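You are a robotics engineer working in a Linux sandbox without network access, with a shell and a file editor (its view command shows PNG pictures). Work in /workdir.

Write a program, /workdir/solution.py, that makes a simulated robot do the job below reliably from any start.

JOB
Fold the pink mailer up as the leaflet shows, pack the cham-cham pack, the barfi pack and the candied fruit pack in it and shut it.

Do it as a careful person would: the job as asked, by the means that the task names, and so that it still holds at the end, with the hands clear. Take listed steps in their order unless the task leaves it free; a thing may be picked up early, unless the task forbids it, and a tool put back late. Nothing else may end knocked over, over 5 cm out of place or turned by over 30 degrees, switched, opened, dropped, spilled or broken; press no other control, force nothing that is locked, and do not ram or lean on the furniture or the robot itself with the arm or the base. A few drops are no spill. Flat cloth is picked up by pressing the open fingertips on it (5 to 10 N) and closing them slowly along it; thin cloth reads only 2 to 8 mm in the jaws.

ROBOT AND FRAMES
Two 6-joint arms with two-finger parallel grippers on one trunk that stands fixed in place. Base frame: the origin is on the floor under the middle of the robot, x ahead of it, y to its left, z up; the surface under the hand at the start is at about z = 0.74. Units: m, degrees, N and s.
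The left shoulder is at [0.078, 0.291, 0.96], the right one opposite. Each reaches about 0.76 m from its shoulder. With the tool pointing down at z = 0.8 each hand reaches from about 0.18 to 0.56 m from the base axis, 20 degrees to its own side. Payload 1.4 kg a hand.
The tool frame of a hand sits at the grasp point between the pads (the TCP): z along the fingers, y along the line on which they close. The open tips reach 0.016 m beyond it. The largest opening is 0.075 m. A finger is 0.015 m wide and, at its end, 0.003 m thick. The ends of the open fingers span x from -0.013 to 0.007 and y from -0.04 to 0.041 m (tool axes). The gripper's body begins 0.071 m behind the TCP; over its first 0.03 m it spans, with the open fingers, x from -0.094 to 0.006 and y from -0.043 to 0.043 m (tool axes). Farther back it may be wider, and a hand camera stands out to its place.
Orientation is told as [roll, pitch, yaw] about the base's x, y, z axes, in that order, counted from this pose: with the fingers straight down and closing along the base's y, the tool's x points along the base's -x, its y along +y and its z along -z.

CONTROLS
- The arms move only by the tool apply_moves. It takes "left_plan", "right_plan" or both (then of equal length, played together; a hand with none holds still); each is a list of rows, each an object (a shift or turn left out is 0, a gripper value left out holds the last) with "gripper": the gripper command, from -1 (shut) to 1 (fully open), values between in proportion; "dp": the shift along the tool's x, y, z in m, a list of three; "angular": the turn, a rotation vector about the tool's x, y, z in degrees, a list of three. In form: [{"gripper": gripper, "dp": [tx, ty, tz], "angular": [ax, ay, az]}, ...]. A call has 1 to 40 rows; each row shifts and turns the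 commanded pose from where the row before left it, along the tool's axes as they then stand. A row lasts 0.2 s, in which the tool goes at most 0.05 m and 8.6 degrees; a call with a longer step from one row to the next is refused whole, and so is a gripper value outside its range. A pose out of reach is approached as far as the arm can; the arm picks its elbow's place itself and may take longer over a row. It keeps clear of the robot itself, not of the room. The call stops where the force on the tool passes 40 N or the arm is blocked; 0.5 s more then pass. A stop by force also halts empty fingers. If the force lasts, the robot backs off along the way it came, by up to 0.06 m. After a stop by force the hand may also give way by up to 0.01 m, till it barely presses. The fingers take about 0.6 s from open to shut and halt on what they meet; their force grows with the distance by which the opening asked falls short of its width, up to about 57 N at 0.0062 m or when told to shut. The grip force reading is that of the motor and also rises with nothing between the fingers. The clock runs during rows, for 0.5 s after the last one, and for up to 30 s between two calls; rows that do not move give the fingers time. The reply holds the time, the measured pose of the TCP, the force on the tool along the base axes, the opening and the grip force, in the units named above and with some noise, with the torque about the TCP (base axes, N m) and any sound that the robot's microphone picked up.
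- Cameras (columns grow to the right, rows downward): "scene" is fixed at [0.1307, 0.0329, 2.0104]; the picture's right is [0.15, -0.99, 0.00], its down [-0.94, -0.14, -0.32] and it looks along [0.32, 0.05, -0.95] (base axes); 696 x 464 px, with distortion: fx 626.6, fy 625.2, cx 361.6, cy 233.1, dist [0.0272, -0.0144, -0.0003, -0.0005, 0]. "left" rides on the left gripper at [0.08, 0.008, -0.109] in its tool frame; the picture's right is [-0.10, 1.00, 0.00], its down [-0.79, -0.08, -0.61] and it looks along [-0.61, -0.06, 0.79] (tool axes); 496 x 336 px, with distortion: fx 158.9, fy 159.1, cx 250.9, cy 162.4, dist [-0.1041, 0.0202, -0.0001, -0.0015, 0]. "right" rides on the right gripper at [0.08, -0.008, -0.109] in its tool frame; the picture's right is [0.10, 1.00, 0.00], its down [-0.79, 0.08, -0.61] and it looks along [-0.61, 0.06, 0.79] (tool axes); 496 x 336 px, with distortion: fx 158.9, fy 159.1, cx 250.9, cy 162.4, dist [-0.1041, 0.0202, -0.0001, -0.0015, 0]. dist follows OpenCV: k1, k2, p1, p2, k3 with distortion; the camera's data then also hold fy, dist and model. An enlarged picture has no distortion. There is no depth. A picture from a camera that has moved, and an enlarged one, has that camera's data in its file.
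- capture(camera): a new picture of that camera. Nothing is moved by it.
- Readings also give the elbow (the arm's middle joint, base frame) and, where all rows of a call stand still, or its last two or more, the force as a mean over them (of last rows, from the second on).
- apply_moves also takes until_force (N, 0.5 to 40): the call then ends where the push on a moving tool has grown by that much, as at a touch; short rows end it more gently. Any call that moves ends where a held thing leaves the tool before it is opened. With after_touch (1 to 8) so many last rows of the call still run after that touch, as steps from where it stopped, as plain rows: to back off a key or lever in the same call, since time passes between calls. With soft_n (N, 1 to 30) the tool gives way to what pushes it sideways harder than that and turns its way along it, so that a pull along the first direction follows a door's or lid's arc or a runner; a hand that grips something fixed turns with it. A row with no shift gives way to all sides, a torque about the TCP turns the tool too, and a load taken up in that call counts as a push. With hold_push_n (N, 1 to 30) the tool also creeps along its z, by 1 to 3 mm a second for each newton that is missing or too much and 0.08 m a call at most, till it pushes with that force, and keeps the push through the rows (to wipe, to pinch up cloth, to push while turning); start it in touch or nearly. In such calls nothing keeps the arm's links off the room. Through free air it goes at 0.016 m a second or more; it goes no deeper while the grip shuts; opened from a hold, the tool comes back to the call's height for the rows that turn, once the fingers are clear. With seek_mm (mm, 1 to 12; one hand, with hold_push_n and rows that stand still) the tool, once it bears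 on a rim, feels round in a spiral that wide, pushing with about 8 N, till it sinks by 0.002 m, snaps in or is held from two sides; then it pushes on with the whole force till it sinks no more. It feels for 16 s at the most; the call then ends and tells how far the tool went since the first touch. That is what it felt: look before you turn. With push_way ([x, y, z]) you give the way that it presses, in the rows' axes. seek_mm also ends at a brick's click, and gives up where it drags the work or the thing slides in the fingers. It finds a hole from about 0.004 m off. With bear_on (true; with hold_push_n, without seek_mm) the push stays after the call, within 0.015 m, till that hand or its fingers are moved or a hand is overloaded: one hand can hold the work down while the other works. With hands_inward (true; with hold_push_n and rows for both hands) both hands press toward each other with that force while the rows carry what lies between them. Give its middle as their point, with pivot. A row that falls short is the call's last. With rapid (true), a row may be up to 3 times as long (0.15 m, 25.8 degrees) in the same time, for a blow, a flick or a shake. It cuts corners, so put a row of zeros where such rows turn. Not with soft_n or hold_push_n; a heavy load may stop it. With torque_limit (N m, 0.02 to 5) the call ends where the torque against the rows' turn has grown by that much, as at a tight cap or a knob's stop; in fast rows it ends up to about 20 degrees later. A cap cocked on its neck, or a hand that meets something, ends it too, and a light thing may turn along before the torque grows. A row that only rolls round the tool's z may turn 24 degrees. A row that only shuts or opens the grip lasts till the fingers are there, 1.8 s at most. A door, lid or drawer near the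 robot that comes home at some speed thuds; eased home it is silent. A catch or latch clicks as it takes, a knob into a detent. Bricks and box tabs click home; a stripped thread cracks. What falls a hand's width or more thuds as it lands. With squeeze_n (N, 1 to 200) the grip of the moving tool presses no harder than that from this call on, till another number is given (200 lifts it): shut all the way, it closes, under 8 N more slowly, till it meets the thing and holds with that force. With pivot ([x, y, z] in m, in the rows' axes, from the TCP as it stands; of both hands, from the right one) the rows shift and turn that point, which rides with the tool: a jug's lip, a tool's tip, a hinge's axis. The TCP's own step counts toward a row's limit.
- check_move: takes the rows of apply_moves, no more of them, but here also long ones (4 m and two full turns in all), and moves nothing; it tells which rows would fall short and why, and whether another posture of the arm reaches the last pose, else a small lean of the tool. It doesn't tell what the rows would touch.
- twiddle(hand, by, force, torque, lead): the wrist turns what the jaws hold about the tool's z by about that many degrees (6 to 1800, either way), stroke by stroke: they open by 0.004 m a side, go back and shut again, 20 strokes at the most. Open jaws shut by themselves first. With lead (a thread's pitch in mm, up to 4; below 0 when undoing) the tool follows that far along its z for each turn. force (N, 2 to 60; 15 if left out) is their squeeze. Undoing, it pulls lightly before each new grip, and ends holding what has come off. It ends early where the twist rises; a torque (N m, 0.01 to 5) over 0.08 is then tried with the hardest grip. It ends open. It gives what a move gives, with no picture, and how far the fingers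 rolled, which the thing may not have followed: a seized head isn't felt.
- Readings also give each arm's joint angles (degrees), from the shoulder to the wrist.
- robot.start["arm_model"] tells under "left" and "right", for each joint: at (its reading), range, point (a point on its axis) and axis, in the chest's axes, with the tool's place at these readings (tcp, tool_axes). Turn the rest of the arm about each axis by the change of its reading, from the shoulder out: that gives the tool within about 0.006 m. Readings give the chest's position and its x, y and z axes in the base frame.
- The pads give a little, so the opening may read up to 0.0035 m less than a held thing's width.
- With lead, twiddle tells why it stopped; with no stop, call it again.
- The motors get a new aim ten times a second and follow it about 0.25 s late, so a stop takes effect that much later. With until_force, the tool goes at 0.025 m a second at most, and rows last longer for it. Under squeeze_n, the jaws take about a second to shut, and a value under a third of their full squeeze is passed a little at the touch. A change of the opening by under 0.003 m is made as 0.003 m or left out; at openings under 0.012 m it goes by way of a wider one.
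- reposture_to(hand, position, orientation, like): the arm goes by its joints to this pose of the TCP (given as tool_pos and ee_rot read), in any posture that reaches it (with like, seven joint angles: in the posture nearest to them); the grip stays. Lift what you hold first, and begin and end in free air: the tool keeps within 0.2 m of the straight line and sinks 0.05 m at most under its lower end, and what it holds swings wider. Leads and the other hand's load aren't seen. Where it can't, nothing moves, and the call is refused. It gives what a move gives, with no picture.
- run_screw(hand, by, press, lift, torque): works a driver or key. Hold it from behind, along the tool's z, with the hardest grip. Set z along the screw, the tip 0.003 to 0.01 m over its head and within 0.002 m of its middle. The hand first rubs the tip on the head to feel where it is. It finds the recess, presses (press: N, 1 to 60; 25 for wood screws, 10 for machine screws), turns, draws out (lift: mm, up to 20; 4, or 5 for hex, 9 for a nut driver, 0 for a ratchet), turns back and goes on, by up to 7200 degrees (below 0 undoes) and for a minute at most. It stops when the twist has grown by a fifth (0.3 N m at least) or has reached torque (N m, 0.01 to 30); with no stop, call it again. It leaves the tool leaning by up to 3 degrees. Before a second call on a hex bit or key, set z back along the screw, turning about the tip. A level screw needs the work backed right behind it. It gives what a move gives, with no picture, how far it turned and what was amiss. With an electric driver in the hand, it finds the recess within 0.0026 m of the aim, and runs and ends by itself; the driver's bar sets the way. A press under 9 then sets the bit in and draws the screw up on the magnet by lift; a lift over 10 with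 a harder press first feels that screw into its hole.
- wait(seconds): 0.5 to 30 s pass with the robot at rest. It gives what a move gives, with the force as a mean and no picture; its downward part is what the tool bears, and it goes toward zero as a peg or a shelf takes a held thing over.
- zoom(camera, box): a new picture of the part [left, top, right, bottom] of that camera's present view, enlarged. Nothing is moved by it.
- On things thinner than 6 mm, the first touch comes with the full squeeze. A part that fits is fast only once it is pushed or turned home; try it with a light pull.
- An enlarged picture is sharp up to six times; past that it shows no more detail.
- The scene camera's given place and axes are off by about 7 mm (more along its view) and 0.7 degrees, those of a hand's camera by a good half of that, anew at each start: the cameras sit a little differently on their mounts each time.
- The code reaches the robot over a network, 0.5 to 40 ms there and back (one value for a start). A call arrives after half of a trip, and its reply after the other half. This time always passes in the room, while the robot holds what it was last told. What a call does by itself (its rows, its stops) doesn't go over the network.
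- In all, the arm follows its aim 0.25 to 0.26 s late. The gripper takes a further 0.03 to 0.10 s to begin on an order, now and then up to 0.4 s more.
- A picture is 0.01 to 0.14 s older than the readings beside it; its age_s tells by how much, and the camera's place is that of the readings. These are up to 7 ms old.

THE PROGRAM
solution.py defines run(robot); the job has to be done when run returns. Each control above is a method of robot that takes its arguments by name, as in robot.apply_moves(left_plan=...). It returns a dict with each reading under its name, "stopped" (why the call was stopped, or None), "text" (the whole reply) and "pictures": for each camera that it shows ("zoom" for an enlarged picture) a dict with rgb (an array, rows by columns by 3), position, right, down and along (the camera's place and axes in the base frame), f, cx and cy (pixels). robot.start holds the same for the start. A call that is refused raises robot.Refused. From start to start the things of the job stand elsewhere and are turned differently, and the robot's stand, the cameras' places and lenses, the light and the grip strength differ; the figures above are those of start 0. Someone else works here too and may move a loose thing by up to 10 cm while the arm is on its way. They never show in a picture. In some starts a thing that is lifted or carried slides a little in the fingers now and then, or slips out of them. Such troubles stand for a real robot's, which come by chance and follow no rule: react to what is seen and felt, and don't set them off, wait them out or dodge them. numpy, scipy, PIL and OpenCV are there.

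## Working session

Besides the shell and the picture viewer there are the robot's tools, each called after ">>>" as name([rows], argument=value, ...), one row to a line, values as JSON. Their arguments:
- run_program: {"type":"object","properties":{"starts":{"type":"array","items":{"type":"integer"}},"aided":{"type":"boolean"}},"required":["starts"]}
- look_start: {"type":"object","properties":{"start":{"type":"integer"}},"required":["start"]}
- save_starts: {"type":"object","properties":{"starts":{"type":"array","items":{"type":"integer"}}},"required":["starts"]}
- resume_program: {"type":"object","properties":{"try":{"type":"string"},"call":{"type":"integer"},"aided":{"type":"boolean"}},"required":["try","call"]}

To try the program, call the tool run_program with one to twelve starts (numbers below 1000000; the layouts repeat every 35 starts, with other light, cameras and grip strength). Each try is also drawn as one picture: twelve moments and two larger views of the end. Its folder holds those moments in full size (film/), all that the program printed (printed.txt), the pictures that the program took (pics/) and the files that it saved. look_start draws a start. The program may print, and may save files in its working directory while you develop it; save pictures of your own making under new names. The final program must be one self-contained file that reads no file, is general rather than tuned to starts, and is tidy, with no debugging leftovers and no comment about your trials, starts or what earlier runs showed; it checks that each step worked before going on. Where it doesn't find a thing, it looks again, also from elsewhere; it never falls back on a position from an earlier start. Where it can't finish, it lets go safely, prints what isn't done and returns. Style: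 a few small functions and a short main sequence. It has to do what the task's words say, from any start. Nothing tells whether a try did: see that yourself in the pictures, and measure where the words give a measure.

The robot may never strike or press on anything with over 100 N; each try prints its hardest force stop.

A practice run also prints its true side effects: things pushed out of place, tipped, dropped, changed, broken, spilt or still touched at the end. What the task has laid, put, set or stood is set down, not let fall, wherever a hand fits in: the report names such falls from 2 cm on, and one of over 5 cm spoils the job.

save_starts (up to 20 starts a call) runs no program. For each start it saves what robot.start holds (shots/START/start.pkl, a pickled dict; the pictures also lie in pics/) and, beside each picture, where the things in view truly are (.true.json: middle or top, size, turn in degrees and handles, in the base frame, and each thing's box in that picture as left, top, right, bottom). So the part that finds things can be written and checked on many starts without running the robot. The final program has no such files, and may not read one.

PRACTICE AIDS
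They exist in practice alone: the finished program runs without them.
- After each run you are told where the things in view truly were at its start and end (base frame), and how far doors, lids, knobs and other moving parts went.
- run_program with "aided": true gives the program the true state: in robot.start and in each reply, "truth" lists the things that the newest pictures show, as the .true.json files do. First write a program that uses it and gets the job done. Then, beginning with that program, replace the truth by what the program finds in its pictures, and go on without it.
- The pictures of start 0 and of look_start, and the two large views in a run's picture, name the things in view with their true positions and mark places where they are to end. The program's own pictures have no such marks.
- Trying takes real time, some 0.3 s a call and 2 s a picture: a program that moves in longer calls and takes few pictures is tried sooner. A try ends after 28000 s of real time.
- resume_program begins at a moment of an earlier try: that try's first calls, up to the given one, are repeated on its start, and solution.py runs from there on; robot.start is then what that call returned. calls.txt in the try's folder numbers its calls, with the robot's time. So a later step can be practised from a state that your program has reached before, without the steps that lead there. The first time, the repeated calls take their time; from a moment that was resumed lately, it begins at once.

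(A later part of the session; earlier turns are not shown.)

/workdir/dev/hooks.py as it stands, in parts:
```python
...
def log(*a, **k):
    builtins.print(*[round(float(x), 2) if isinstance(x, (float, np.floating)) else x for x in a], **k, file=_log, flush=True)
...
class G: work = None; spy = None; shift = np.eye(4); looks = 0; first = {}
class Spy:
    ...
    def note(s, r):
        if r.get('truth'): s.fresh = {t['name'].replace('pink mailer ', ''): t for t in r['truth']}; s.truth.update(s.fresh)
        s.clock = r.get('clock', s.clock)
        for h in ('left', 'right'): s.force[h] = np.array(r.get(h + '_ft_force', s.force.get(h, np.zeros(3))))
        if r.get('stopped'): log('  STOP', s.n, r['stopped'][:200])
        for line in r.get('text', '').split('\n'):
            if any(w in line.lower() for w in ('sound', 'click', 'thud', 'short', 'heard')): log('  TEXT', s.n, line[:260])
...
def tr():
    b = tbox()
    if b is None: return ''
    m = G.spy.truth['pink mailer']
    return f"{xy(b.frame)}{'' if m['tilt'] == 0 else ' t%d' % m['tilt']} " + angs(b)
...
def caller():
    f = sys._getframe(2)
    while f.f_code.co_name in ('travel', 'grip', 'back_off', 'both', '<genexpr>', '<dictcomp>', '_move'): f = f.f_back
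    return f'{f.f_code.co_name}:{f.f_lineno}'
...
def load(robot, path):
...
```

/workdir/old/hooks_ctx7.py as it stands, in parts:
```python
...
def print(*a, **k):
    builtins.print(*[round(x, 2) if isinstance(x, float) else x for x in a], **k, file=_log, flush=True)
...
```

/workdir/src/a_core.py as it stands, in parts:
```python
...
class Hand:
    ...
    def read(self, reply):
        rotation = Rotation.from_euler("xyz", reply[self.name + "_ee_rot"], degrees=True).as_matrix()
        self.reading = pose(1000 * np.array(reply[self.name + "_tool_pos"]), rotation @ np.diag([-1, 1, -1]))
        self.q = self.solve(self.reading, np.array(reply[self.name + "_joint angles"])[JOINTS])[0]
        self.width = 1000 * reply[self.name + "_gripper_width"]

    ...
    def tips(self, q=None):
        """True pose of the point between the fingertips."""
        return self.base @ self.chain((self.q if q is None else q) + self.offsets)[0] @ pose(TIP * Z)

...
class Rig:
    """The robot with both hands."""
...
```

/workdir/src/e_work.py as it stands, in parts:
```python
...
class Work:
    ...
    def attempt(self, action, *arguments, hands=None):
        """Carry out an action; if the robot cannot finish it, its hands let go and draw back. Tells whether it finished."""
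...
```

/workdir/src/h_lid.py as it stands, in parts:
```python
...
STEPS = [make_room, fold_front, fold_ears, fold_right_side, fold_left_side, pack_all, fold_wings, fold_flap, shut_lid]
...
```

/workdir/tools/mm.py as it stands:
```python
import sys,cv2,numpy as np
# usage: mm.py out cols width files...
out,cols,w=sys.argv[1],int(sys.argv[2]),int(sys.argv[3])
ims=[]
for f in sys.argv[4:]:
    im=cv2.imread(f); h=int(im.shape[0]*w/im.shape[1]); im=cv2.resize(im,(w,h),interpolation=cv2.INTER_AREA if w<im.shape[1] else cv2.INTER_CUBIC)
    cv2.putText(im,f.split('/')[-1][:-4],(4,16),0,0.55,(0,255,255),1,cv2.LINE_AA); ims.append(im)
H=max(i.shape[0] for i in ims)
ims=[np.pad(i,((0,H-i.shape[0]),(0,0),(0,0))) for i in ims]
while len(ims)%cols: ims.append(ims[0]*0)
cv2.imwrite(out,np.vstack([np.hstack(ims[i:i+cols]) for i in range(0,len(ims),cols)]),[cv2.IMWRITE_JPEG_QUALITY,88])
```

View /tmp/a.png

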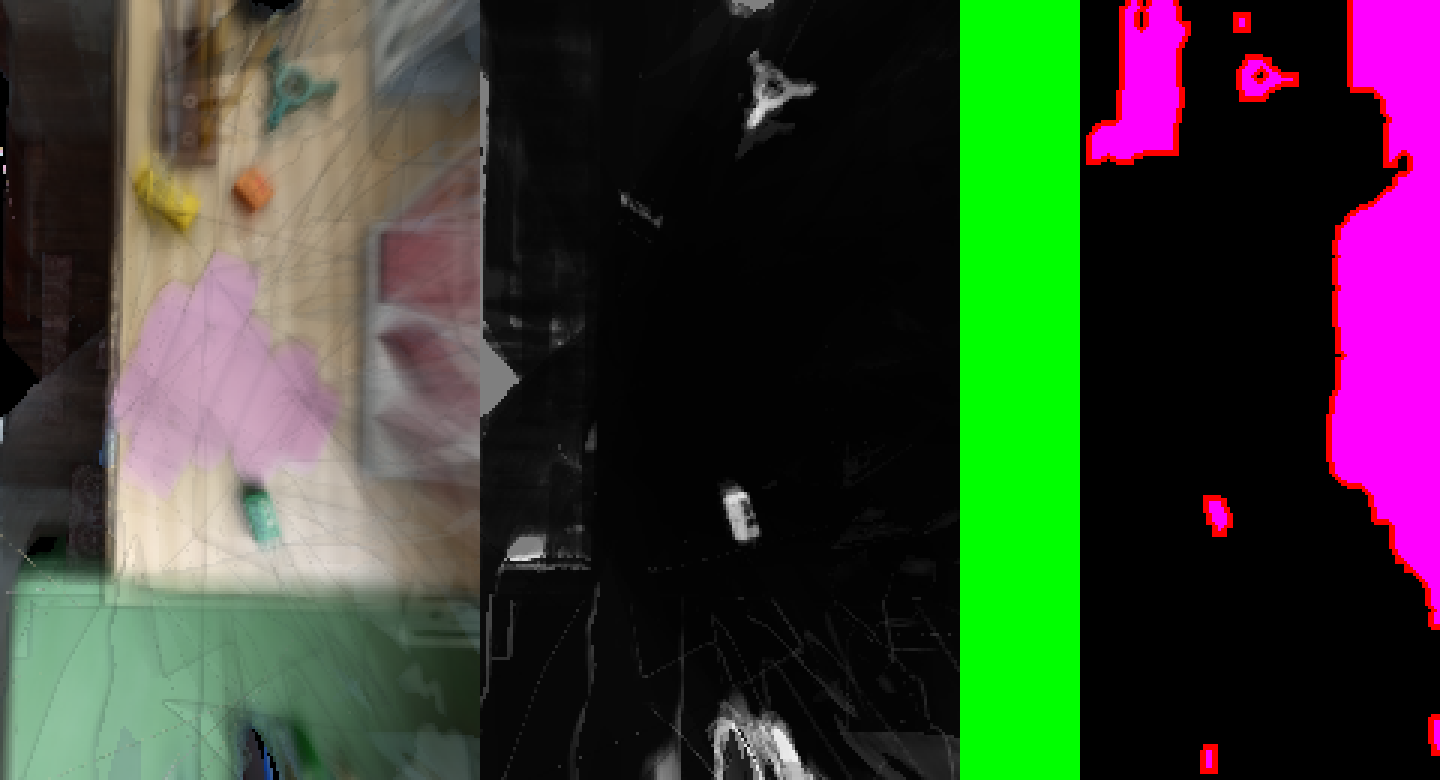

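```bash
cd /workdir && cat > /tmp/rng.py <<'E'
import json,glob,numpy as np
P={}
for f in glob.glob('shots/*/pics/*scene*.true.json')+glob.glob('shots/*/*scene*.true.json'):
    d=json.load(open(f)); d=d if isinstance(d,list) else d.get('things',d)
    for t in d:
        if 'pack' in t['name']: P.setdefault(t['name'],[]).append(t['centre'][:2])
for k,v in P.items():
    v=np.array(v)*1000; print(k,len(v),v.min(0).round(),v.max(0).round(), np.linalg.norm(v,axis=1).max())
E
python3 /tmp/rng.py; cat tools/s2.py; cat src/d_calib.py
```

```text
cham-cham pack 75 [ 256. -403.] [ 664. -111.] 701.0855867866633
barfi pack 75 [260. 119.] [612. 427.] 674.4790582367996
candied fruit pack 75 [ 392. -364.] [730.  18.] 759.3293093250121
exec(open('/workdir/tools/off.py').read())
import sys
def resurvey(path, scene=True):
    global calibrate
    w=offline(path); V=[v for v in w.views if scene or v.name!='scene']
    calibrate=lambda rig:(w.box.frame,V)
    Work.travel=lambda *a,**k:(_ for _ in ()).throw(Failed('needs travel'))
    return Work(w.rig),w
if __name__=='__main__':
  for f in sorted(glob.glob('/workdir/runs/0[67][892]_*/ck_make_room.pkl')):
    p=f[14:]; out=p[:11]
    try: n,w=resurvey(p,False)
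    except Failed as e: print(out,e); continue
    for k in n.loose:
        t=G.spy.truth.get(k.name); out+=f' {k.name[:3]}{diff(k.frame,G.shift@true_frame(t),180).round().astype(int)}'
    near=(GRID[...,0]<650)&(abs(GRID[...,1])<500)
    out+=f' others +{(n.others&~w.others&near).sum()} -{(~n.others&w.others&near).sum()} of {(w.others&near).sum()}'
    if sites(n)!=sites(w): out+='\n    '+sites(w)+'\n    '+sites(n)
    print(out)


# ---------------------------------------------------------------- calibration on the flat blank

def across(lens, frame, points, normals):
    """Pixels of edge points and the outward unit normals of the edges in the picture."""
    pixels = project(lens, frame, points)
    along = unit(project(lens, frame, points + np.cross(Z, normals)) - pixels)
    return pixels, np.stack([-along[:, 1], along[:, 0]], 1)


def pink_edges(view, pixels, normals, reach):
    """Where pink ends along each normal, and whether it does."""
    steps = np.arange(-reach - 3, reach + 3.1, 0.5)
    colours = view.sample(pixels[:, None] + steps[:, None] * normals[:, None])
    level, share = magenta(colours), pinkness(colours)
    valid = (share[:, :-12] > 0.06) & (share[:, 12:] < 0.04) & (colours[:, 12:].mean(-1) > 50)
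    drop = (level[:, 4:-8] - level[:, 8:-4]) * np.exp(-0.3 * (steps[6:-6] / reach) ** 2)
    rows, peak = np.arange(len(pixels)), np.clip((drop * valid).argmax(1), 1, drop.shape[1] - 2)
    a, b, c = (drop[rows, peak + k] for k in (-1, 0, 1))
    shift = steps[6:-6][peak] + np.clip(0.25 * (a - c) / np.minimum(a + c - 2 * b, -1e-6), -0.5, 0.5)
    return pixels + shift[:, None] * normals, valid[rows, peak] & (b > 5)


def find_blank(views, angles=range(0, 360, 3)):
    """Roughly where pictures show the flat blank, and how well it matches."""
    return search(mosaic(views, pink, CARD), flat, angles)


def locate_camera(view, blank):
    """The camera's pose in the frame of the flat blank, from the blank's outline in a picture, or None."""
    points, normals = place(blank, BLANK_RIM[0]), BLANK_RIM[1] @ blank[:3, :3].T
    frame, six = view.frame, np.zeros(6)
    for reach in (22, 16, 12, 8, 5, 3, 3):
        pixels, ways = across(view.lens, frame @ nudge(six), points, normals)
        found, good = pink_edges(view, pixels, ways, reach)
        if good.sum() < 70:
            return None

        def misfit(six):
            offsets = project(view.lens, frame @ nudge(six), points[good]) - found[good]
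            return np.r_[(offsets * ways[good]).sum(1), six[:3] / 50, six[3:] / 10]

        fit = least_squares(misfit, six, loss="cauchy", f_scale=reach / 6, x_scale=[5, 5, 5, 1, 1, 1])
        six = fit.x
    return inverse(blank) @ frame @ nudge(six) if np.median(np.abs(fit.fun)) < 0.5 else None


def fit_arms(rig, views, blank):
    """Fit joint offsets, bases and camera mounts to pictures of the blank; returns its pose, or None if they disagree."""
    given = [(hand.offsets, hand.base, hand.mount) for hand in rig.hands]
    spread = np.r_[[60, 60, 10], np.tile([1, 1, 1, 2, 3, 4, 3, 3, 2, .3, .3, .01, 4, 4, 4, .4, .4, .4], 2)]
    sightings = [(view, locate_camera(view, find_blank([view], angle_of(blank) + np.arange(-15, 16, 3))[0])) for view in views]
    sightings = [(view, seen) for view, seen in sightings if seen is not None]

    def adopt(values):
        for hand, (offsets, base, mount), own in zip(rig.hands, given, values[3:].reshape(2, 18)):
            hand.offsets, hand.mount = offsets + own[:6], mount @ nudge(own[12:])
            hand.base = pose(own[6:9]) @ turn_about(hand.points[0], own[9:12]) @ base
        return shifted(blank, values)

    def misfit(values):
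        moved, errors = adopt(values), [values / spread]
        for view, seen in sightings:
            error = view.hand.mount @ inverse(view.frame) @ moved @ seen @ inverse(view.hand.mount)
            errors += [error[:3, 3] / 0.7, rot_vector(error) / 0.2]
        return np.concatenate(errors)

    fit = least_squares(misfit, np.zeros(len(spread)), loss="soft_l1", f_scale=1.5, x_scale=spread, ftol=1e-3)
    fit = least_squares(misfit, fit.x, loss="cauchy", f_scale=3, x_scale=spread, ftol=1e-3)
    errors = np.linalg.norm(fit.fun[len(spread):].reshape(-1, 6), axis=1)
    agreeing = [view.hand for (view, _), error in zip(sightings, errors) if error < 10]
    if len(agreeing) >= len(sightings) - 2 and min(map(agreeing.count, rig.hands)) >= 5:
        return adopt(fit.x)
    adopt(np.zeros(len(spread)))


def viewpoints(hand, blank):
    """Varied poses from which a hand's camera sees the blank, all on the hand's own side."""
    centre, result = place(blank, [0, 50, 0]), []
    for forward, sideways, height, roll, pitch, yaw in [
            (20, 130, 150, 10, 0, 0), (-40, 120, 110, 40, -10, 50), (40, 130, 100, 35, -25, -40),
            (-50, 160, 170, 5, 10, -70), (-60, 100, 120, 15, -30, -15), (10, 135, 90, 0, -15, 75),
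            (60, 170, 140, 45, 5, 10), (0, 130, 100, 20, 12, 35)]:
        s = hand.side
        position = [np.clip(centre[0] + forward, 300, 500), np.clip(centre[1], -80, 80) + s * sideways, TABLE + height]
        target = pose(position, rot(-s * roll * X) @ rot(pitch * Y) @ rot(-s * yaw * Z) @ aim(Z, -Z, -X)[:3, :3])
        while hand.joints_for(target, hand.goal)[1] > 1 or hand.joints_for(target, hand.goal)[0][2] < 25:
            target = blend(target, ready(hand), 0.15)
        result.append(target)
    return result


def ready(hand):
    return aim([330, hand.side * 230, TABLE + 170], -Z, -X)


def aside(hand):
    return aim([250, hand.side * 420, TABLE + 230], -Z, -X)


def balance(views, blank):
    """Gains that give the blank its usual colour in the pictures of one camera."""
    spots = place(blank, np.dstack(np.meshgrid(np.linspace(-70, 70, 12), np.linspace(-90, 240, 24), [CARD])))
    colours = np.concatenate([view.colours(spots).reshape(-1, 3) for view in views])
    colours = colours[(pinkness(colours) > 0.06) & (colours.mean(1) > 70)]
    if len(colours) < 50:
        return 1
    colour = np.median(colours[pinkness(colours) >= np.median(pinkness(colours))], 0)
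    return np.array([1.11, 0.87, 1.02]) * colour.mean() / colour


def calibrate(rig):
    """Find the flat blank and use it to calibrate both arms and their cameras; returns its pose and the pictures."""
    def pictures(poses):
        rig.travel(dict(zip(rig.hands, poses)))
        return [rig.view(hand) for hand in rig.hands]

    for shift in (0, 50, -30, 0):
        first = pictures(pose([shift, 0, abs(shift)]) @ ready(hand) for hand in rig.hands)
        blank, score = max((find_blank([view]) for view in first), key=itemgetter(1))
        if score < 0.3:
            continue
        views = [view for poses in zip(*(viewpoints(hand, blank) for hand in rig.hands)) for view in pictures(poses)]
        blank = fit_arms(rig, views, blank)
        if blank is None:
            continue
        views += pictures(map(aside, rig.hands))
        for hand in rig.hands:
            hand.gain = balance([view for view in views if view.hand is hand], blank)
        return blank, views
    raise Failed("the flat mailer is nowhere to be seen")
```

```bash
cd /workdir && awk '/CHECKPOINT fold_wings/{f=1} f' runs/076_start53/log.txt | cut -c1-260 | grep -v "look:\|PACK" | tail -70
```

```text
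CHECKPOINT fold_wings call 282 t 613.2 cpu26
TRY crease_wings
#283 t616 crease_wings:1637 l[-148 55 146] e[-1 1 -2] r0 w40.0 r[148 59 147] e[1 1 -1] r1 w40.0 | [400 -1 y-90] F89 B90 rfe89 rbe90 rw1 ro90 rt92 ri88 lfe89 lbe89 lw1 lo90 lt94 li86
#284 t618 take_card:986 l[-107 55 117] e[1 0 0] r0 w40.0 r[107 57 116] e[-1 -1 -1] r0 w40.0 | [400 -1 y-90] F89 B90 rfe89 rbe90 rw1 ro90 rt92 ri88 lfe89 lbe89 lw1 lo90 lt94 li86
#285 t619 take_card:987 l[-108 51 116] e[0 -1 -1] r0 w2.2 r[108 52 116] e[-1 -2 -1] r1 w2.2 | [403 -1 y-89] F89 B90 rfe89 rbe89 ro90 rt92 ri88 lfe89 lbe89 lo90 lt94 li86
#286 t624 crease_wings:1639 l[-82 21 118] e[-1 1 1] r1 w2.2 r[84 21 118] e[0 0 1] r1 w2.2 | [461 -9 y-89] F89 B90 rfe89 rbe89 rw80 ro90 rt92 ri88 lfe89 lbe89 lw81 lo90 lt94 li86
#287 t625 crease_wings:1643 l[-93 25 118] e[-2 4 1] r1 w2.2 r[64 25 118] e[1 0 1] r0 w2.2 | [462 -9 y-91] F89 B90 rfe89 rbe89 rw116 ro90 rt92 ri88 lfe89 lbe89 lw64 lo90 lt94 li86
#289 t635 crease_wings:1643 l[-64 24 119] e[-2 1 2] r2 w2.2 r[93 25 119] e[2 2 2] r1 w2.2 | [462 -10 y-89] F89 B90 rfe89 rbe89 rw63 ro90 rt92 ri88 lfe89 lbe89 lw116 lo90 lt94 li86
#291 t645 crease_wings:1645 l[-90 24 119] e[-2 3 2] r2 w2.2 r[88 23 118] e[2 1 1] r1 w2.2 | [462 -11 y-89] F89 B90 rfe89 rbe89 rw70 ro90 rt92 ri88 lfe89 lbe89 lw68 lo90 lt94 li86
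#292 t646 crease_wings:1646 l[-90 23 119] e[-1 2 2] r2 w24.0 r[86 22 119] e[0 0 2] r1 w24.0 | [462 -11 y-89] F89 B90 rfe89 rbe89 rw68 ro90 rt92 ri88 lfe89 lbe89 lw68 lo90 lt94 li86
#293 t650 crease_wings:1647 l[-121 40 114] e[0 2 -2] r2 w39.2 r[121 39 115] e[2 -1 -1] r0 w38.1 | [462 -11 y-89] F89 B90 rfe89 rbe89 rw68 ro90 rt92 ri88 lfe89 lbe89 lw68 lo90 lt94 li86
#294 t654 crease_wings:1649 l[-59 39 111] e[-7 -1 -5] r2 w32.1 r[55 38 112] e[7 -2 -4] r2 w31.6 | [462 -12 y-89] F89 B90 L-1 rfe89 rbe89 rw133 ro90 rt92 ri88 lfe89 lbe89 lw126 lo90 lt94 li86
#295 t656 crease_wings:1650 l[-58 51 111] e[-7 -1 -5] r2 w7.8 r[51 51 112] e[6 -2 -4] r2 w8.1 | [459 -13 y-89] F89 B90 L-1 rfe89 rbe89 rw170 ro90 rt91 ri88 lfe89 lbe89 lw168 lo90 lt94 li86
#296 t659 crease_wings:1651 l[-133 41 116] e[0 1 0] r2 w37.5 r[128 39 114] e[0 0 -2] r0 w37.5 | [461 -13 y-89] F89 B90 L-1 rfe89 rbe89 rw93 ro90 rt91 ri88 lfe89 lbe89 lw91 lo90 lt94 li86
LOOK #299 agreed 0.78 [462 -14 y-88] moved [ 4.  -0.5  0.5] err [1.3 0.2 0.6] rw100/93 lw96/91 L0/-1 cpu0.4  chamin[ 3. 12. 15.]y-178 barfin[-32.   6.  37.]y-179 candin[47.  7. 37.]y92
LOOK #302 agreed 0.77 [466 -14 y-89] moved [4.2 4.  0.4] err [1.6 4.7 0.4] rw98/93 lw92/91 L0/-1 cpu0.6  chamin[ 3. 12. 15.]y-178 barfin[-32.   6.  37.]y-179 candin[47.  7. 37.]y92
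CHECKPOINT fold_flap call 302 t 666.9 cpu27
TRY crease_flap
#303 t674 crease_flap:1678 r[109 50 203] e[-1 0 -2] r1 w43.5 | [461 -13 y-89] F90 B90 L-1 rfe89 rbe89 rw93 ro90 rt91 ri88 lfe89 lbe89 lw91 lo90 lt94 li86
#304 t676 take_card:986 r[51 55 190] e[-2 -1 0] r0 w43.5 | [461 -13 y-89] F90 B90 L-1 rfe89 rbe89 rw93 ro90 rt91 ri88 lfe89 lbe89 lw91 lo90 lt94 li86
#305 t678 take_card:987 r[51 56 190] e[-2 -1 0] r0 w2.2 | [461 -13 y-89] F90 B90 L-2 T2 rfe89 rbe89 rw93 ro90 rt91 ri88 lfe89 lbe89 lw91 lo90 lt94 li86
#306 t678 crease_flap:1680 r[50 52 191] e[2 1 1] r0 w2.2 | [462 -13 y-89] F90 B90 rfe89 rbe89 rw93 ro90 rt91 ri88 lfe89 lbe89 lw91 lo90 lt94 li86
#307 t683 crease_flap:1682 r[51 14 157] e[1 -5 1] r2 w2.2 | [462 -12 y-88] F90 B90 L4 T93 rfe89 rbe89 rw93 ro90 rt91 ri88 lfe89 lbe89 lw91 lo90 lt94 li86
#309 t692 crease_flap:1684 r[51 23 178] e[1 -1 3] r1 w2.2 | [463 -11 y-89] F90 B90 L2 T59 rfe89 rbe89 rw93 ro90 rt91 ri88 lfe89 lbe89 lw91 lo90 lt94 li86
#310 t693 crease_flap:1685 r[51 22 177] e[1 -1 3] r1 w24.0 | [463 -11 y-89] F90 B90 L2 T54 rfe89 rbe89 rw93 ro90 rt91 ri88 lfe89 lbe89 lw91 lo90 lt94 li86
#311 t694 crease_flap:1686 r[116 2 186] e[0 0 -1] r0 w24.0 | [463 -11 y-89] F90 B90 L2 T54 rfe89 rbe89 rw93 ro90 rt91 ri88 lfe89 lbe89 lw91 lo90 lt94 li86
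LOOK #314 agreed 0.71 [463 -9 y-89] moved [-0.5  1.   0. ] err [-1.3 -0.4  0.1] T56/54 L0/2 cpu0.3  chamin[ 2. 12. 15.]y-177 barfin[-33.   6.  37.]y-179 candin[46.  6. 37.]y93
LOOK #317 agreed 0.73 [468 -10 y-88] moved [-0.2  5.8  1. ] err [-1.   4.4  1.1] T57/54 L0/2 cpu0.6  chamin[ 2. 12. 15.]y-177 barfin[-33.   6.  37.]y-179 candin[46.  6. 37.]y93
CHECKPOINT shut_lid call 317 t 702.8 cpu29
TRY tuck_in
#318 t706 tuck_in:1712 r[11 43 229] e[0 -3 -10] r1 w48.3 | [463 -11 y-89] F90 B90 L2 T54 rfe89 rbe89 rw93 ro90 rt91 ri88 lfe89 lbe89 lw91 lo90 lt94 li86
#319 t707 tuck_in:1713 r[7 46 202] e[-3 -2 3] r0 w48.3 | [463 -11 y-89] F90 B90 L2 T54 rfe89 rbe89 rw93 ro90 rt91 ri88 lfe89 lbe89 lw91 lo90 lt94 li86
#320 t711 tuck_in:1714 r[14 17 133] e[3 -8 -5] r2 w48.1 | [462 -11 y-89] F90 B91 L8 T118 rfe89 rbe90 rw93 ro90 rt91 ri88 lfe89 lbe89 lw91 lo90 lt94 li86
  STOP 321 stopped in row 12 (right hand): the held thing left the tool; the commanded pose is now the measured one
#322 t717 tuck_in:1715 r[11 -10 76] e[-1 1 5] r0 w41.3 | [454 -11 y-91] F90 B91 L58 T137 rfe89 rbe90 rw93 ro90 rt91 ri88 lfe89 lbe89 lw91 lo90 lt94 li86
#323 t720 tuck_in:1719 r[10 -7 92] e[-2 14 26] r4 w49.7 | [454 -11 y-91] F90 B91 L48 T126 rfe89 rbe90 rw93 ro90 rt91 ri88 lfe89 lbe89 lw91 lo90 lt94 li86
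#324 t723 tuck_in:1721 r[11 -17 124] e[-2 0 -2] r1 w48.3 | [450 -10 y-91] F90 B91 L40 T80 rfe89 rbe90 rw93 ro90 rt91 ri88 lfe89 lbe89 lw91 lo90 lt94 li86
LOOK #327 agreed 0.91 [450 -12 y-90] moved [  2.  -18.   -1.8] err [-0.2  0.5  1.1] L33/40 cpu0.4  chamin[ 3. 13. 15.]y-177 barfin[-32.   8.  37.]y-179 candin[47.  9. 37.]y93
TRY tuck_in
#328 t731 tuck_in:1712 r[9 44 239] e[-2 0 -2] r1 w48.3 | [449 -12 y-91] F90 B91 L33 T76 rfe89 rbe90 rw93 ro90 rt91 ri88 lfe89 lbe89 lw91 lo90 lt94 li86
#329 t733 tuck_in:1713 r[11 39 198] e[0 -4 -1] r1 w48.3 | [449 -12 y-91] F90 B91 L33 T76 rfe89 rbe90 rw93 ro90 rt91 ri88 lfe89 lbe89 lw91 lo90 lt94 li86
#330 t736 tuck_in:1714 r[21 -5 126] e[7 -17 -12] r5 w48.6 | [457 -11 y-89] F90 B91 L48 T76 rfe89 rbe90 rw93 ro90 rt91 ri88 lfe89 lbe89 lw91 lo90 lt94 li86
#331 t740 tuck_in:1715 r[18 -49 62] e[6 -12 -10] r3 w41.6 | [461 -11 y-88] F91 B91 L84 T63 rfe90 rbe90 rw93 ro90 rt91 ri88 lfe89 lbe89 lw91 lo90 lt94 li86
#332 t744 tuck_in:1719 r[16 -52 72] e[4 -5 7] r1 w47.5 | [461 -11 y-88] F91 B91 L86 T48 rfe90 rbe90 rw93 ro90 rt91 ri88 lfe89 lbe89 lw91 lo90 lt94 li86
#333 t746 tuck_in:1721 r[14 -48 127] e[2 -1 1] r1 w47.5 | [461 -11 y-88] F91 B91 L54 T60 rfe90 rbe90 rw93 ro90 rt91 ri88 lfe89 lbe89 lw91 lo90 lt94 li86
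LOOK #336 agreed 0.97 [461 -10 y-88] moved [-2.  11.5  1.8] err [-0.5 -0.  -0. ] L50/54 cpu0.3  chamin[ 3. 14. 15.]y-177 barfin[-32.   9.  37.]y-179 candin[46.  9. 37.]y93
TRY tuck_in
#337 t754 tuck_in:1712 r[12 43 236] e[0 0 -6] r1 w47.8 | [461 -11 y-88] F91 B91 L51 T60 rfe90 rbe90 rw93 ro90 rt91 ri88 lfe89 lbe90 lw91 lo90 lt94 li86
#338 t756 tuck_in:1713 r[10 41 199] e[-1 -2 0] r0 w47.8 | [461 -11 y-88] F91 B91 L51 T60 rfe90 rbe90 rw93 ro90 rt91 ri88 lfe89 lbe90 lw91 lo90 lt94 li86
#339 t759 tuck_in:1714 r[20 11 122] e[9 -9 -16] r4 w47.8 | [461 -11 y-88] F91 B91 L51 T60 rfe90 rbe90 rw93 ro90 rt91 ri88 lfe89 lbe90 lw91 lo90 lt94 li86
#340 t763 tuck_in:1715 r[14 -45 63] e[1 -15 -8] r3 w42.1 | [465 -9 y-88] F91 B91 L83 T72 rfe90 rbe90 rw93 ro90 rt91 ri88 lfe89 lbe90 lw91 lo90 lt94 li86
#341 t767 tuck_in:1719 r[14 -44 72] e[0 -4 6] r1 w47.8 | [466 -9 y-88] F91 B91 L86 T48 rfe90 rbe90 rw93 ro90 rt91 ri88 lfe89 lbe90 lw91 lo90 lt94 li86
#342 t769 tuck_in:1721 r[13 -40 127] e[-2 -1 1] r1 w48.1 | [465 -8 y-88] F91 B91 L52 T60 rfe90 rbe90 rw93 ro90 rt91 ri88 lfe89 lbe90 lw91 lo90 lt94 li86
LOOK #345 agreed 0.98 [467 -6 y-88] moved [-4.5  5.5  0. ] err [-2.2  1.3  0.3] L52/52 cpu0.3  chamin[ 4. 13. 15.]y-178 barfin[-31.   8.  37.]y-180 candin[46.  9. 37.]y93
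TRY tuck_in
#346 t778 tuck_in:1712 r[10 38 232] e[0 -5 -6] r1 w47.8 | [465 -8 y-88] F91 B91 L52 T60 rfe90 rbe90 rw93 ro90 rt91 ri88 lfe89 lbe90 lw91 lo90 lt94 li86
#347 t779 tuck_in:1713 r[8 42 202] e[-2 -3 3] r0 w47.8 | [465 -8 y-88] F91 B91 L52 T60 rfe90 rbe90 rw93 ro90 rt91 ri88 lfe89 lbe90 lw91 lo90 lt94 li86
#348 t782 tuck_in:1714 r[19 11 122] e[9 -10 -16] r4 w47.8 | [465 -8 y-88] F91 B91 L52 T60 rfe90 rbe90 rw93 ro90 rt91 ri88 lfe89 lbe90 lw91 lo90 lt94 li86
#349 t786 tuck_in:1715 r[14 -45 63] e[2 -15 -9] r4 w41.8 | [471 -5 y-88] F91 B91 L83 T71 rfe90 rbe90 rw93 ro90 rt91 ri88 lfe89 lbe90 lw91 lo90 lt94 li86
#350 t790 tuck_in:1719 r[14 -44 72] e[2 -4 6] r1 w47.8 | [471 -5 y-88] F91 B91 L86 T50 rfe90 rbe90 rw93 ro90 rt91 ri88 lfe89 lbe90 lw91 lo90 lt94 li86
#351 t792 tuck_in:1721 r[12 -40 127] e[0 -1 1] r1 w48.1 | [471 -5 y-88] F91 B91 L53 T60 rfe90 rbe90 rw93 ro90 rt91 ri88 lfe89 lbe90 lw91 lo90 lt94 li86
LOOK #354 agreed 0.98 [472 -3 y-88] moved [-2.5  5.3 -0.5] err [-2.   0.4 -0.2] L52/53 cpu0.4  chamin[ 4. 12. 15.]y-178 barfin[-31.   7.  37.]y-180 candin[45.  7. 37.]y93
GIVEN UP 354 the lid does not stay shut | run:1911 > shut_lid:1741
#355 t798 release:951 l[-217 -57 194] e[0 0 2] r0 w20.0 | [471 -5 y-88] F91 B91 L53 T60 rfe90 rbe90 rw93 ro90 rt91 ri88 lfe89 lbe90 lw91 lo90 lt94 li86
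#356 t800 release:952 l[-216 -66 232] e[2 0 0] r1 w20.0 | [471 -5 y-88] F91 B91 L53 T60 rfe90 rbe90 rw93 ro90 rt91 ri88 lfe89 lbe90 lw91 lo90 lt94 li86
#357 t801 release:951 r[217 -68 195] e[2 -1 2] r1 w20.0 | [471 -5 y-88] F91 B91 L53 T60 rfe90 rbe90 rw93 ro90 rt91 ri88 lfe89 lbe90 lw91 lo90 lt94 li86
#358 t802 release:952 r[215 -75 234] e[1 1 2] r0 w20.0 | [471 -5 y-88] F91 B91 L53 T60 rfe90 rbe90 rw93 ro90 rt91 ri88 lfe89 lbe90 lw91 lo90 lt94 li86
real 963.2 cpu 31.07
```

```bash
cd /workdir && for d in runs/069_* runs/072_* runs/076_*; do awk -v d=${d#runs/} '/CHECKPOINT fold_flap/{f=1} f&&/^LOOK/{match($0,/err \[[^]]*\]/); e=substr($0,RSTART,RLENGTH)} /CHECKPOINT shut_lid/{g=1; printf "\n%s %s", d, e} g&&/(tuck_in|press_lid):/{n++; if(n>2){match($0,/e\[[^]]*\]/); ee=substr($0,RSTART,RLENGTH); match($0,/\| \[[0-9]+/); x=substr($0,RSTART+3,RLENGTH-3); match($0,/ L-?[0-9]+ T[0-9]+/); if(n<9) printf " |%s %s%s", ee, x, substr($0,RSTART,RLENGTH)}}' $d/log.txt; done | cut -c1-230
```

```text
069_start10 err [-0.4  4.7 -0.5] |e[3 -9 -8] 463 L11 T116 |e[1 -7 -3] 463 L74 T110 |e[2 1 -1] 462 L91 T88 |e[0 1 0] 462 L91 T88
069_start11 err [-0.6  4.9  0.3] |e[2 -9 -4] 462 L10 T113 |e[-1 -5 1] 468 L73 T104 |e[4 -6 0] 465 L92 T88 |e[1 0 0] 465 L92 T88
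069_start12 err [-1.1  3.8  1. ] |e[2 -13 -7] 463 L15 T114 |e[0 -9 -1] 463 L76 T113 |e[0 -2 2] 462 L91 T88 |e[-1 -1 1] 462 L91 T88
069_start15 err [-2.1  4.8  0.1] |e[2 -8 -5] 461 L10 T115 |e[-1 -5 2] 467 L72 T104 |e[2 -3 0] 465 L91 T88 |e[-1 1 2] 465 L91 T88
069_start27 err [-1.7  3.9  1. ] |e[2 -10 -6] 465 L12 T114 |e[0 -3 -3] 466 L76 T115 |e[2 -2 1] 465 L92 T88 |e[0 0 0] 465 L92 T88
069_start28 err [-1.5  5.6  1.3] |e[2 -5 -4] 460 L7 T117 |e[-1 -4 1] 465 L72 T105 |e[3 0 0] 465 L92 T88 |e[-1 2 3] 465 L92 T88
069_start29 err [-1.2  3.9  0.2] |e[1 -7 -4] 462 L9 T114 |e[-5 -8 1] 464 L73 T103 |e[1 -3 0] 464 L91 T88 |e[-1 0 1] 464 L91 T88
069_start3 err [-0.1  2.9  0.1] |e[2 -11 -8] 460 L15 T114 |e[-1 -4 2] 463 L74 T108 |e[1 0 2] 459 L92 T88 |e[0 2 1] 459 L92 T88
069_start32 err [-1.   4.4 -0.5] |e[4 -9 -3] 466 L9 T111 |e[0 -7 1] 471 L71 T104 |e[4 -7 -2] 469 L92 T88 |e[0 0 1] 469 L92 T88
069_start7 err [-2.5  3.5 -0.2] |e[1 -10 -5] 459 L12 T113 |e[-2 -5 2] 461 L73 T107 |e[0 1 1] 458 L91 T88 |e[0 0 1] 458 L91 T88
072_start0 err [-1.1  3.5  0.6] |e[2 -5 -10] 465 L8 T120 |e[3 -7 -11] 458 L79 T124 |e[-2 18 17] 461 L76 T106 |e[-2 3 1] 460 L68 T102 |e[-2 1 -1] 460 L68 T102 |e[0 -5 -6] 460 L92 T88
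072_start13 err [-0.9  4.  -0. ] |e[0 -7 -2] 464 L8 T113 |e[-2 -3 0] 469 L74 T110 |e[1 4 0] 468 L91 T88 |e[-2 4 1] 468 L91 T88
072_start37 err [-1.5  2.6 -0.5] |e[3 -9 -5] 466 L11 T112 |e[-3 -7 1] 468 L71 T103 |e[4 -5 -1] 467 L92 T88 |e[0 0 0] 467 L92 T88
072_start40 err [-0.4  3.8  0.3] |e[3 -10 -3] 468 L11 T110 |e[-1 -7 1] 471 L72 T104 |e[4 -6 -1] 470 L92 T88 |e[0 0 1] 470 L92 T88
072_start41 err [-2.1  3.5  0.2] |e[2 -7 -4] 463 L9 T113 |e[-3 -5 1] 466 L73 T104 |e[3 -6 0] 462 L91 T88 |e[0 0 1] 462 L91 T88
072_start43 err [-1.7  3.8 -0.1] |e[3 -13 -9] 465 L15 T113 |e[0 -6 0] 466 L74 T110 |e[1 -1 1] 461 L91 T88 |e[-1 0 0] 461 L91 T88
072_start49 err [-1.8  4.1  1. ] |e[2 -5 -4] 462 L8 T116 |e[0 -7 -4] 461 L76 T115 |e[1 0 0] 460 L91 T88 |e[-1 1 2] 460 L91 T88
072_start51 err [-1.4  1.7  0.4] |e[2 -4 -4] 464 L7 T117 |e[1 -6 -3] 462 L75 T115 |e[1 1 1] 462 L91 T88 |e[0 2 1] 462 L91 T88
076_start23 err [-2.8  4.1  0.5] |e[3 -12 -6] 462 L14 T114 |e[2 -6 -1] 463 L75 T111 |e[2 -1 0] 461 L91 T88 |e[0 0 0] 461 L91 T88
076_start24 err [-0.   2.2 -0.3] |e[3 -7 -8] 463 L10 T117 |e[1 -6 -2] 461 L74 T110 |e[2 -1 0] 460 L91 T88 |e[0 -1 0] 460 L91 T88
076_start25 err [-1.7  4.4 -0.3] |e[2 -4 -5] 461 L8 T116 |e[0 -4 -1] 463 L74 T110 |e[1 3 0] 462 L91 T88 |e[0 2 2] 462 L91 T88
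076_start26 err [-1.1  2.4  0.9] |e[2 -4 -3] 463 L7 T116 |e[1 -6 -5] 459 L77 T117 |e[0 2 1] 459 L91 T88 |e[-2 4 2] 459 L91 T88
076_start30 err [0.6 3.7 0.6] |e[1 -6 -3] 461 L8 T114 |e[0 -3 -1] 465 L73 T113 |e[2 2 0] 462 L91 T88 |e[0 0 -1] 462 L91 T88
076_start33 err [ 0.8  2.7 -0.6] |e[3 -9 -7] 462 L11 T114 |e[1 -7 -2] 462 L74 T109 |e[2 -1 -1] 459 L91 T88 |e[0 -1 0] 459 L91 T88
076_start52 err [-1.   5.8  0.6] |e[2 -9 -5] 463 L10 T114 |e[-2 -4 1] 469 L73 T105 |e[1 -2 0] 466 L91 T88 |e[-1 1 0] 466 L91 T88
076_start53 err [-1.   4.4  1.1] |e[3 -8 -5] 462 L8 T118 |e[-1 1 5] 454 L58 T137 |e[-2 14 26] 454 L48 T126 |e[-2 0 -2] 450 L40 T80 |e[-2 0 -2] 449 L33 T76 |e[0 -4 -1] 449 L33 T76
```

```bash
cd /workdir && grep -c "left the tool" runs/0{69,72,76}_*/log.txt | grep -v ":0" | tr '\n' ' '; echo; grep -A1 "left the tool" runs/0{69,72,76}_*/log.txt | grep -v STOP | grep -o "start[0-9]*\|[a-z_]*:[0-9]\{3,4\}" | tr '\n' ' '; echo; cat tools/build.sh; sed -n 318,326p runs/076_start53/calls.txt | cut -c1-300; grep "tuck_in:" runs/076_start52/log.txt | cut -c1-100; python3 tools/mm.py /tmp/a.png 4 400 runs/076_start53/film/*; ls runs/076_start53/film runs/076_start53/pics | head -30
```

```text
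runs/069_start0/log.txt:1 runs/069_start10/log.txt:1 runs/069_start12/log.txt:1 runs/069_start15/log.txt:1 runs/069_start27/log.txt:1 runs/072_start40/log.txt:1 runs/072_start51/log.txt:1 runs/076_start20/log.txt:3 runs/076_start22/log.txt:1 runs/076_start24/log.txt:1 runs/076_start25/log.txt:1 runs/076_start26/log.txt:1 runs/076_start30/log.txt:1 runs/076_start53/log.txt:2 
start0 deliver:1082 start10 roll_side:1497 start12 roll_side:1497 start15 roll_side:1495 start27 roll_side:1495 start40 roll_side:1525 start51 roll_side:1525 start20 roll_side:1531 start20 roll_side:1531 start20 roll_side:1532 start22 roll_side:1529 start24 roll_side:1529 start25 roll_side:1529 start26 roll_side:1529 start30 tuck_in:1715 start53 roll_side:1529 start53 tuck_in:1715 
#!/bin/bash
# build.sh <exp files>: dev build
cd /workdir; cat src/*.py dev/hooks.py "$@" > solution.py; python3 -m py_compile solution.py
318 705.9 s apply_moves
319 707.2 s apply_moves
320 711.2 s apply_moves
321 714.5 s apply_moves
322 716.7 s apply_moves
323 720.5 s apply_moves
324 722.8 s apply_moves
325 726.8 s apply_moves
326 726.9 s capture
#298 t676 tuck_in:1712 r[12 45 231] e[1 -2 -7] r1 w47.5 | [463 -10 y-89] F90 B90 L1 T54 rfe89 rbe89 
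#299 t677 tuck_in:1713 r[9 48 199] e[-1 -1 1] r0 w47.5 | [463 -10 y-89] F90 B90 L1 T54 rfe89 rbe89 r
#300 t681 tuck_in:1714 r[12 17 133] e[2 -9 -5] r3 w47.5 | [463 -10 y-89] F90 B91 L10 T114 rfe89 rbe9
#301 t685 tuck_in:1715 r[14 -30 73] e[-2 -4 1] r1 w41.0 | [469 -6 y-89] F90 B90 L73 T105 rfe89 rbe89
#302 t688 tuck_in:1719 r[15 -34 66] e[1 -2 0] r1 w46.8 | [466 -8 y-90] F89 B91 L91 T88 rfe89 rbe90 r
#303 t691 tuck_in:1721 r[13 -31 126] e[-1 1 0] r0 w47.0 | [466 -8 y-90] F89 B91 L91 T88 rfe89 rbe90 
runs/076_start53/film:
00_0s.png
01_27s.png
02_68s.png
03_96s.png
04_142s.png
05_180s.png
06_263s.png
07_334s.png
08_460s.png
09_575s.png
10_754s.png
11_802s.png

runs/076_start53/pics:
000_left.json
000_left.png
000_right.json
000_right.png
000_scene.json
000_scene.png
002_left.json
002_left.png
003_right.json
003_right.png
006_left.json
006_left.png
007_right.json
007_right.png
009_left.json
```

```bash
cd /workdir && cat > dev/x.py <<'E'
RESUME, UNTIL = ('076_start53','shut_lid'), None
_mv = Rig.move
def split(rig, plans, *a, **k):
    if caller().startswith('tuck_in') and all(isinstance(p, list) for p in plans.values()):
        (h, p), = plans.items()
        for st in p:
            _mv(rig, {h: st}, *a, **dict(k, rest=0)); log('   force', G.spy.force['right'], 'pitch', np.degrees(np.arcsin(h.tips()[2,1])))
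    else: _mv(rig, plans, *a, **k)
Rig.move = split
def shut_lid(work):
    work.attempt(tuck_in)
STEPS[-1] = shut_lid
E
tools/build.sh dev/x.py
```

```text
(no output)
```

>>> resume_program(try="076_start53", call=317, aided=true)

```text
start 53: the program ran to its end; ended at 730 s after 24 calls; force stops 0; side effects: none; picture: runs/077_start53/film.png
truly, at the start (base frame, m): pink mailer middle [0.44, -0.031, 0.741], turned -71.0 degrees; cham-cham pack middle [0.493, -0.274, 0.752], turned -10.0 degrees; pink mailer inside top [0.444, -0.029, 0.743], turned -71.0 degrees; barfi pack middle [0.422, 0.214, 0.75], turned 179.0 degrees; candied fruit pack middle [0.451, -0.352, 0.75], turned 160.0 degrees; pink mailer left front ear middle [0.331, 0.045, 0.741], turned to -0.0 degrees (shut 90.0, open 0.0); steel leg sleeve middle [0.372, -0.477, 0.773], turned -90.0 degrees; steel leg sleeve middle [0.372, -0.532, 0.773], turned -90.0 degrees; steel leg sleeve middle [0.372, -0.587, 0.773], turned -90.0 degrees; brass pillar sleeve middle [0.424, -0.477, 0.789], turned -90.0 degrees; brass pillar sleeve middle [0.424, -0.532, 0.789], turned -90.0 degrees; pink mailer left wall top middle [0.392, 0.111, 0.741], turned to -0.0 degrees (shut 90.0, open 0.0); pink mailer left inner wall middle [0.382, 0.141, 0.741], turned to -0.0 degrees (shut 90.0, open 0.0); pink mailer left outer wall middle [0.402, 0.081, 0.741], turned to -0.0 degrees (shut 90.0, open 0.0); brass pillar sleeve middle [0.424, -0.587, 0.789], turned -90.0 degrees; pink mailer front wall middle [0.364, -0.057, 0.741], turned to 0.0 degrees (shut 90.0, open 0.0)
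truly, at the end (base frame, m): pink mailer middle [0.468, 0.0, 0.741], turned -88.0 degrees; cham-cham pack middle [0.482, -0.003, 0.755], turned 93.0 degrees; pink mailer inside top [0.472, 0.0, 0.743], turned -88.0 degrees; barfi pack middle [0.476, 0.032, 0.777], turned 92.0 degrees; candied fruit pack middle [0.479, -0.046, 0.777], turned 3.0 degrees; pink mailer lid middle [0.468, 0.0, 0.797], turned to 91.4 degrees (shut 90.0, open 0.0); pink mailer right wall top middle [0.471, -0.085, 0.799], turned to 91.3 degrees (shut 90.0, open 0.0); pink mailer front wall middle [0.416, -0.002, 0.77], turned to 89.1 degrees (shut 90.0, open 0.0); pink mailer tuck flap middle [0.419, -0.002, 0.769], turned to 88.2 degrees (shut 90.0, open 0.0); pink mailer right lid wing middle [0.472, -0.076, 0.776], turned to 92.7 degrees (shut 90.0, open 0.0); pink mailer right front ear middle [0.441, -0.086, 0.769], turned to 89.4 degrees (shut 90.0, open 0.0); pink mailer right inner wall middle [0.471, -0.082, 0.771], turned to 88.0 degrees (shut 90.0, open 0.0); pink mailer right outer wall middle [0.471, -0.089, 0.771], turned to 89.5 degrees (shut 90.0, open 0.0); pink mailer back wall middle [0.519, 0.001, 0.771], turned to 91.3 degrees (shut 90.0, open 0.0); pink mailer left wall top middle [0.465, 0.085, 0.799], turned to 93.5 degrees (shut 90.0, open 0.0); pink mailer left lid wing middle [0.466, 0.076, 0.776], turned to 91.1 degrees (shut 90.0, open 0.0)
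truly, parts that move: pink mailer left front ear turns from 90 (shut) to 0 (open) degrees: -0 at the start, -14.8 to 154 on the way, 89.4 at the end; pink mailer left wall top turns from 90 (shut) to 0 (open) degrees: -0 at the start, -0 to 94.1 on the way, 93.5 at the end; pink mailer left inner wall turns from 90 (shut) to 0 (open) degrees: -0 at the start, -0 to 111.3 on the way, 85.7 at the end; pink mailer left outer wall turns from 90 (shut) to 0 (open) degrees: -0 at the start, -0 to 90.4 on the way, 89.5 at the end; pink mailer front wall turns from 90 (shut) to 0 (open) degrees: 0 at the start, 0 to 141.9 on the way, 89.1 at the end; pink mailer right front ear turns from 90 (shut) to 0 (open) degrees: -0 at the start, -14.8 to 153.6 on the way, 89.4 at the end; pink mailer right wall top turns from 90 (shut) to 0 (open) degrees: -0 at the start, -0 to 93.3 on the way, 91.3 at the end; pink mailer right inner wall turns from 90 (shut) to 0 (open) degrees: -0 at the start, -0 to 111.1 on the way, 88 at the end
```

```bash
cd /workdir && sed -e 's/rfe[0-9]* rbe[0-9]* //; s/ro[0-9]* rt[0-9]* ri[0-9]* lfe[0-9]* lbe[0-9]* //; s/lo[0-9]* lt.*//' runs/077_start53/log.txt | cut -c1-150 | paste -sd' ' | sed 's/ #/\n#/g'
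```

```text
SITES edge 275.0 front [430 0 y-86] ear [385 0 y-90] tray [405 0 y-90] turn [475.   3.] CHECKPOINT shut_lid call 317 t 702.9 cpu1 TRY tuck_in
#318 t704 split:1923 r[128 24 278] e[-2 2 0] r0 w48.3 | [463 -11 y-89] F90 B90 L2 T54 rw93 lw91     force [-4.6 -1.8 -1.6] pitch -18.44
#319 t705 split:1923 r[87 32 265] e[-2 1 -1] r0 w48.3 | [463 -11 y-89] F90 B90 L2 T54 rw93 lw91     force [-5.7 -2.4 -2.4] pitch -12.71
#320 t706 split:1923 r[47 39 251] e[-3 0 -2] r0 w48.3 | [463 -11 y-89] F90 B90 L2 T54 rw93 lw91     force [-6.7 -1.7 -2.9] pitch -6.26
#321 t707 split:1923 r[9 47 233] e[-2 1 -5] r0 w48.3 | [463 -11 y-89] F90 B90 L2 T54 rw93 lw91     force [-1.7 -0.6 -0.2] pitch 0.51
#322 t708 split:1924 r[8 46 204] e[-2 -2 5] r0 w48.3 | [463 -11 y-89] F90 B90 L2 T54 rw93 lw91 
#323 t710 split:1923 r[8 46 188] e[-2 -1 3] r1 w48.3 | [463 -11 y-89] F90 B90 L3 T54 rw93 lw91     force [4.8 1.1 1.7] pitch -0.39
#324 t711 split:1923 r[10 29 171] e[0 -1 2] r0 w48.3 | [463 -11 y-89] F90 B91 L10 T68 rw93 lw91     force [5.  0.7 1.9] pitch -0.1
#325 t712 split:1923 r[11 18 155] e[0 -4 0] r1 w48.3 | [463 -11 y-89] F90 B91 L16 T88 rw93 lw91     force [5.9 1.7 4.5] pitch 0.96
#326 t713 split:1923 r[12 12 141] e[2 -11 -5] r3 w48.6 | [463 -11 y-89] F90 B91 L11 T105 rw93 lw91     force [-1.2 -0.3  3.3] pitch 2.77
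#327 t714 split:1923 r[14 13 132] e[3 -12 -6] r3 w48.6 | [463 -11 y-89] F90 B91 L13 T113 rw93 lw91     force [-0.2 -0.4  3.6] pitch 3.13
#328 t715 split:1923 r[12 7 127] e[1 -8 -6] r2 w41.8 | [463 -11 y-89] F90 B91 L19 T122 rw93 lw91     force [5.1 1.9 2.2] pitch -3.15
#329 t716 split:1923 r[12 2 123] e[1 -10 -4] r2 w42.1 | [460 -11 y-89] F90 B91 L23 T121 rw93 lw91     force [5.3 1.  3.8] pitch -6.52
#330 t717 split:1923 r[12 -4 118] e[1 -7 -1] r2 w42.1 | [460 -11 y-89] F90 B91 L29 T121 rw93 lw91     force [ 3.7 -0.3  4.5] pitch -11.66
#331 t718 split:1923 r[13 -17 105] e[2 -10 -1] r2 w42.1 | [460 -11 y-89] F90 B91 L43 T118 rw93 lw91     force [3.4 0.3 3.7] pitch -20.18
#332 t719 split:1923 r[14 -30 81] e[2 -15 -10] r4 w41.8 | [460 -11 y-89] F90 B91 L65 T110 rw93 lw91     force [1.2 1.2 2.6] pitch -30.34   STOP 333 stopped in row 2 (right hand): the held thing left the tool; the commanded pose is now the measured one
#333 t721 split:1923 r[13 -33 78] e[1 -13 -3] r3 w41.0 | [462 -10 y-89] F90 B91 L70 T107 rw93 lw91     force [-1.1  0.2  1.5] pitch -34.14
#334 t722 split:1923 r[13 -32 74] e[-2 -5 2] r1 w40.8 | [469 -7 y-89] F90 B90 L73 T106 rw93 lw91     force [-3.5 -0.5  9.4] pitch -30.72
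#335 t724 split:1923 r[15 -29 69] e[1 -1 -7] r1 w47.0 | [465 -8 y-89] F88 B90 L82 T96 rw93 lw91     force [-0.5  0.5  3. ] pitch -11.89
#336 t725 split:1923 r[17 -30 72] e[2 -1 -11] r2 w47.0 | [464 -8 y-89] F89 B91 L87 T92 rw93 lw91     force [-4.5 -1.   3.9] pitch 11.85
#337 t726 split:1923 r[16 -30 68] e[1 1 -7] r1 w47.0 | [464 -8 y-89] F89 B91 L91 T88 rw93 lw91     force [ 3.  -0.1  9.3] pitch 11.87
#338 t727 split:1923 r[16 -31 66] e[1 0 0] r1 w46.7 | [464 -8 y-89] F89 B91 L91 T88 rw93 lw91     force [ 0.  -1.3 13.6] pitch 11.99
#339 t728 split:1923 r[14 -30 70] e[0 2 4] r0 w47.0 | [464 -8 y-89] F89 B91 L91 T88 rw93 lw91     force [-1.1 -1.4  2.9] pitch 11.97
#340 t729 split:1923 r[14 -30 69] e[0 2 3] r0 w47.0 | [464 -8 y-89] F89 B91 L91 T88 rw93 lw91     force [ 0.4 -1.6  3.5] pitch 11.98
#341 t730 split:1923 r[15 -32 124] e[0 -1 -2] r0 w47.0 | [464 -8 y-89] F89 B91 L91 T88 rw93 lw91     force [ 0.4  1.  -0.9] pitch 12.28 END 730.4 [464 -8 y-89] F89 B91 L91 T88 rw93 lw91  real 41.77 cpu 1.25
```

```bash
cd /workdir && python3 - <<'E'
s=open('dev/hooks.py').read()
s=s.replace("log('  STOP', s.n, r['stopped'][:200])","log('  STOP', s.n, r['stopped'][:90], '|', tr() if s.truth else '')")
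open('dev/hooks.py','w').write(s)
E
cat > tools/sl.sh <<'E'
#!/bin/bash
# short log: sl.sh run [sed-removal set]
sed -E -e 's/ (rfe|rbe|lfe|lbe|ro|rt|ri|lo|lt|li)[0-9]+//g' /workdir/runs/$1/log.txt | grep -v "^SITES\|^CHECKP\|^real" | cut -c1-${2:-140}
E
chmod +x tools/sl.sh
cat > dev/x.py <<'E'
RESUME, UNTIL = ('076_start53','shut_lid'), None
def shut_lid(work):
    work.attempt(tuck_in)
STEPS[-1] = shut_lid
E
tools/build.sh dev/x.py
```

```text
(no output)
```

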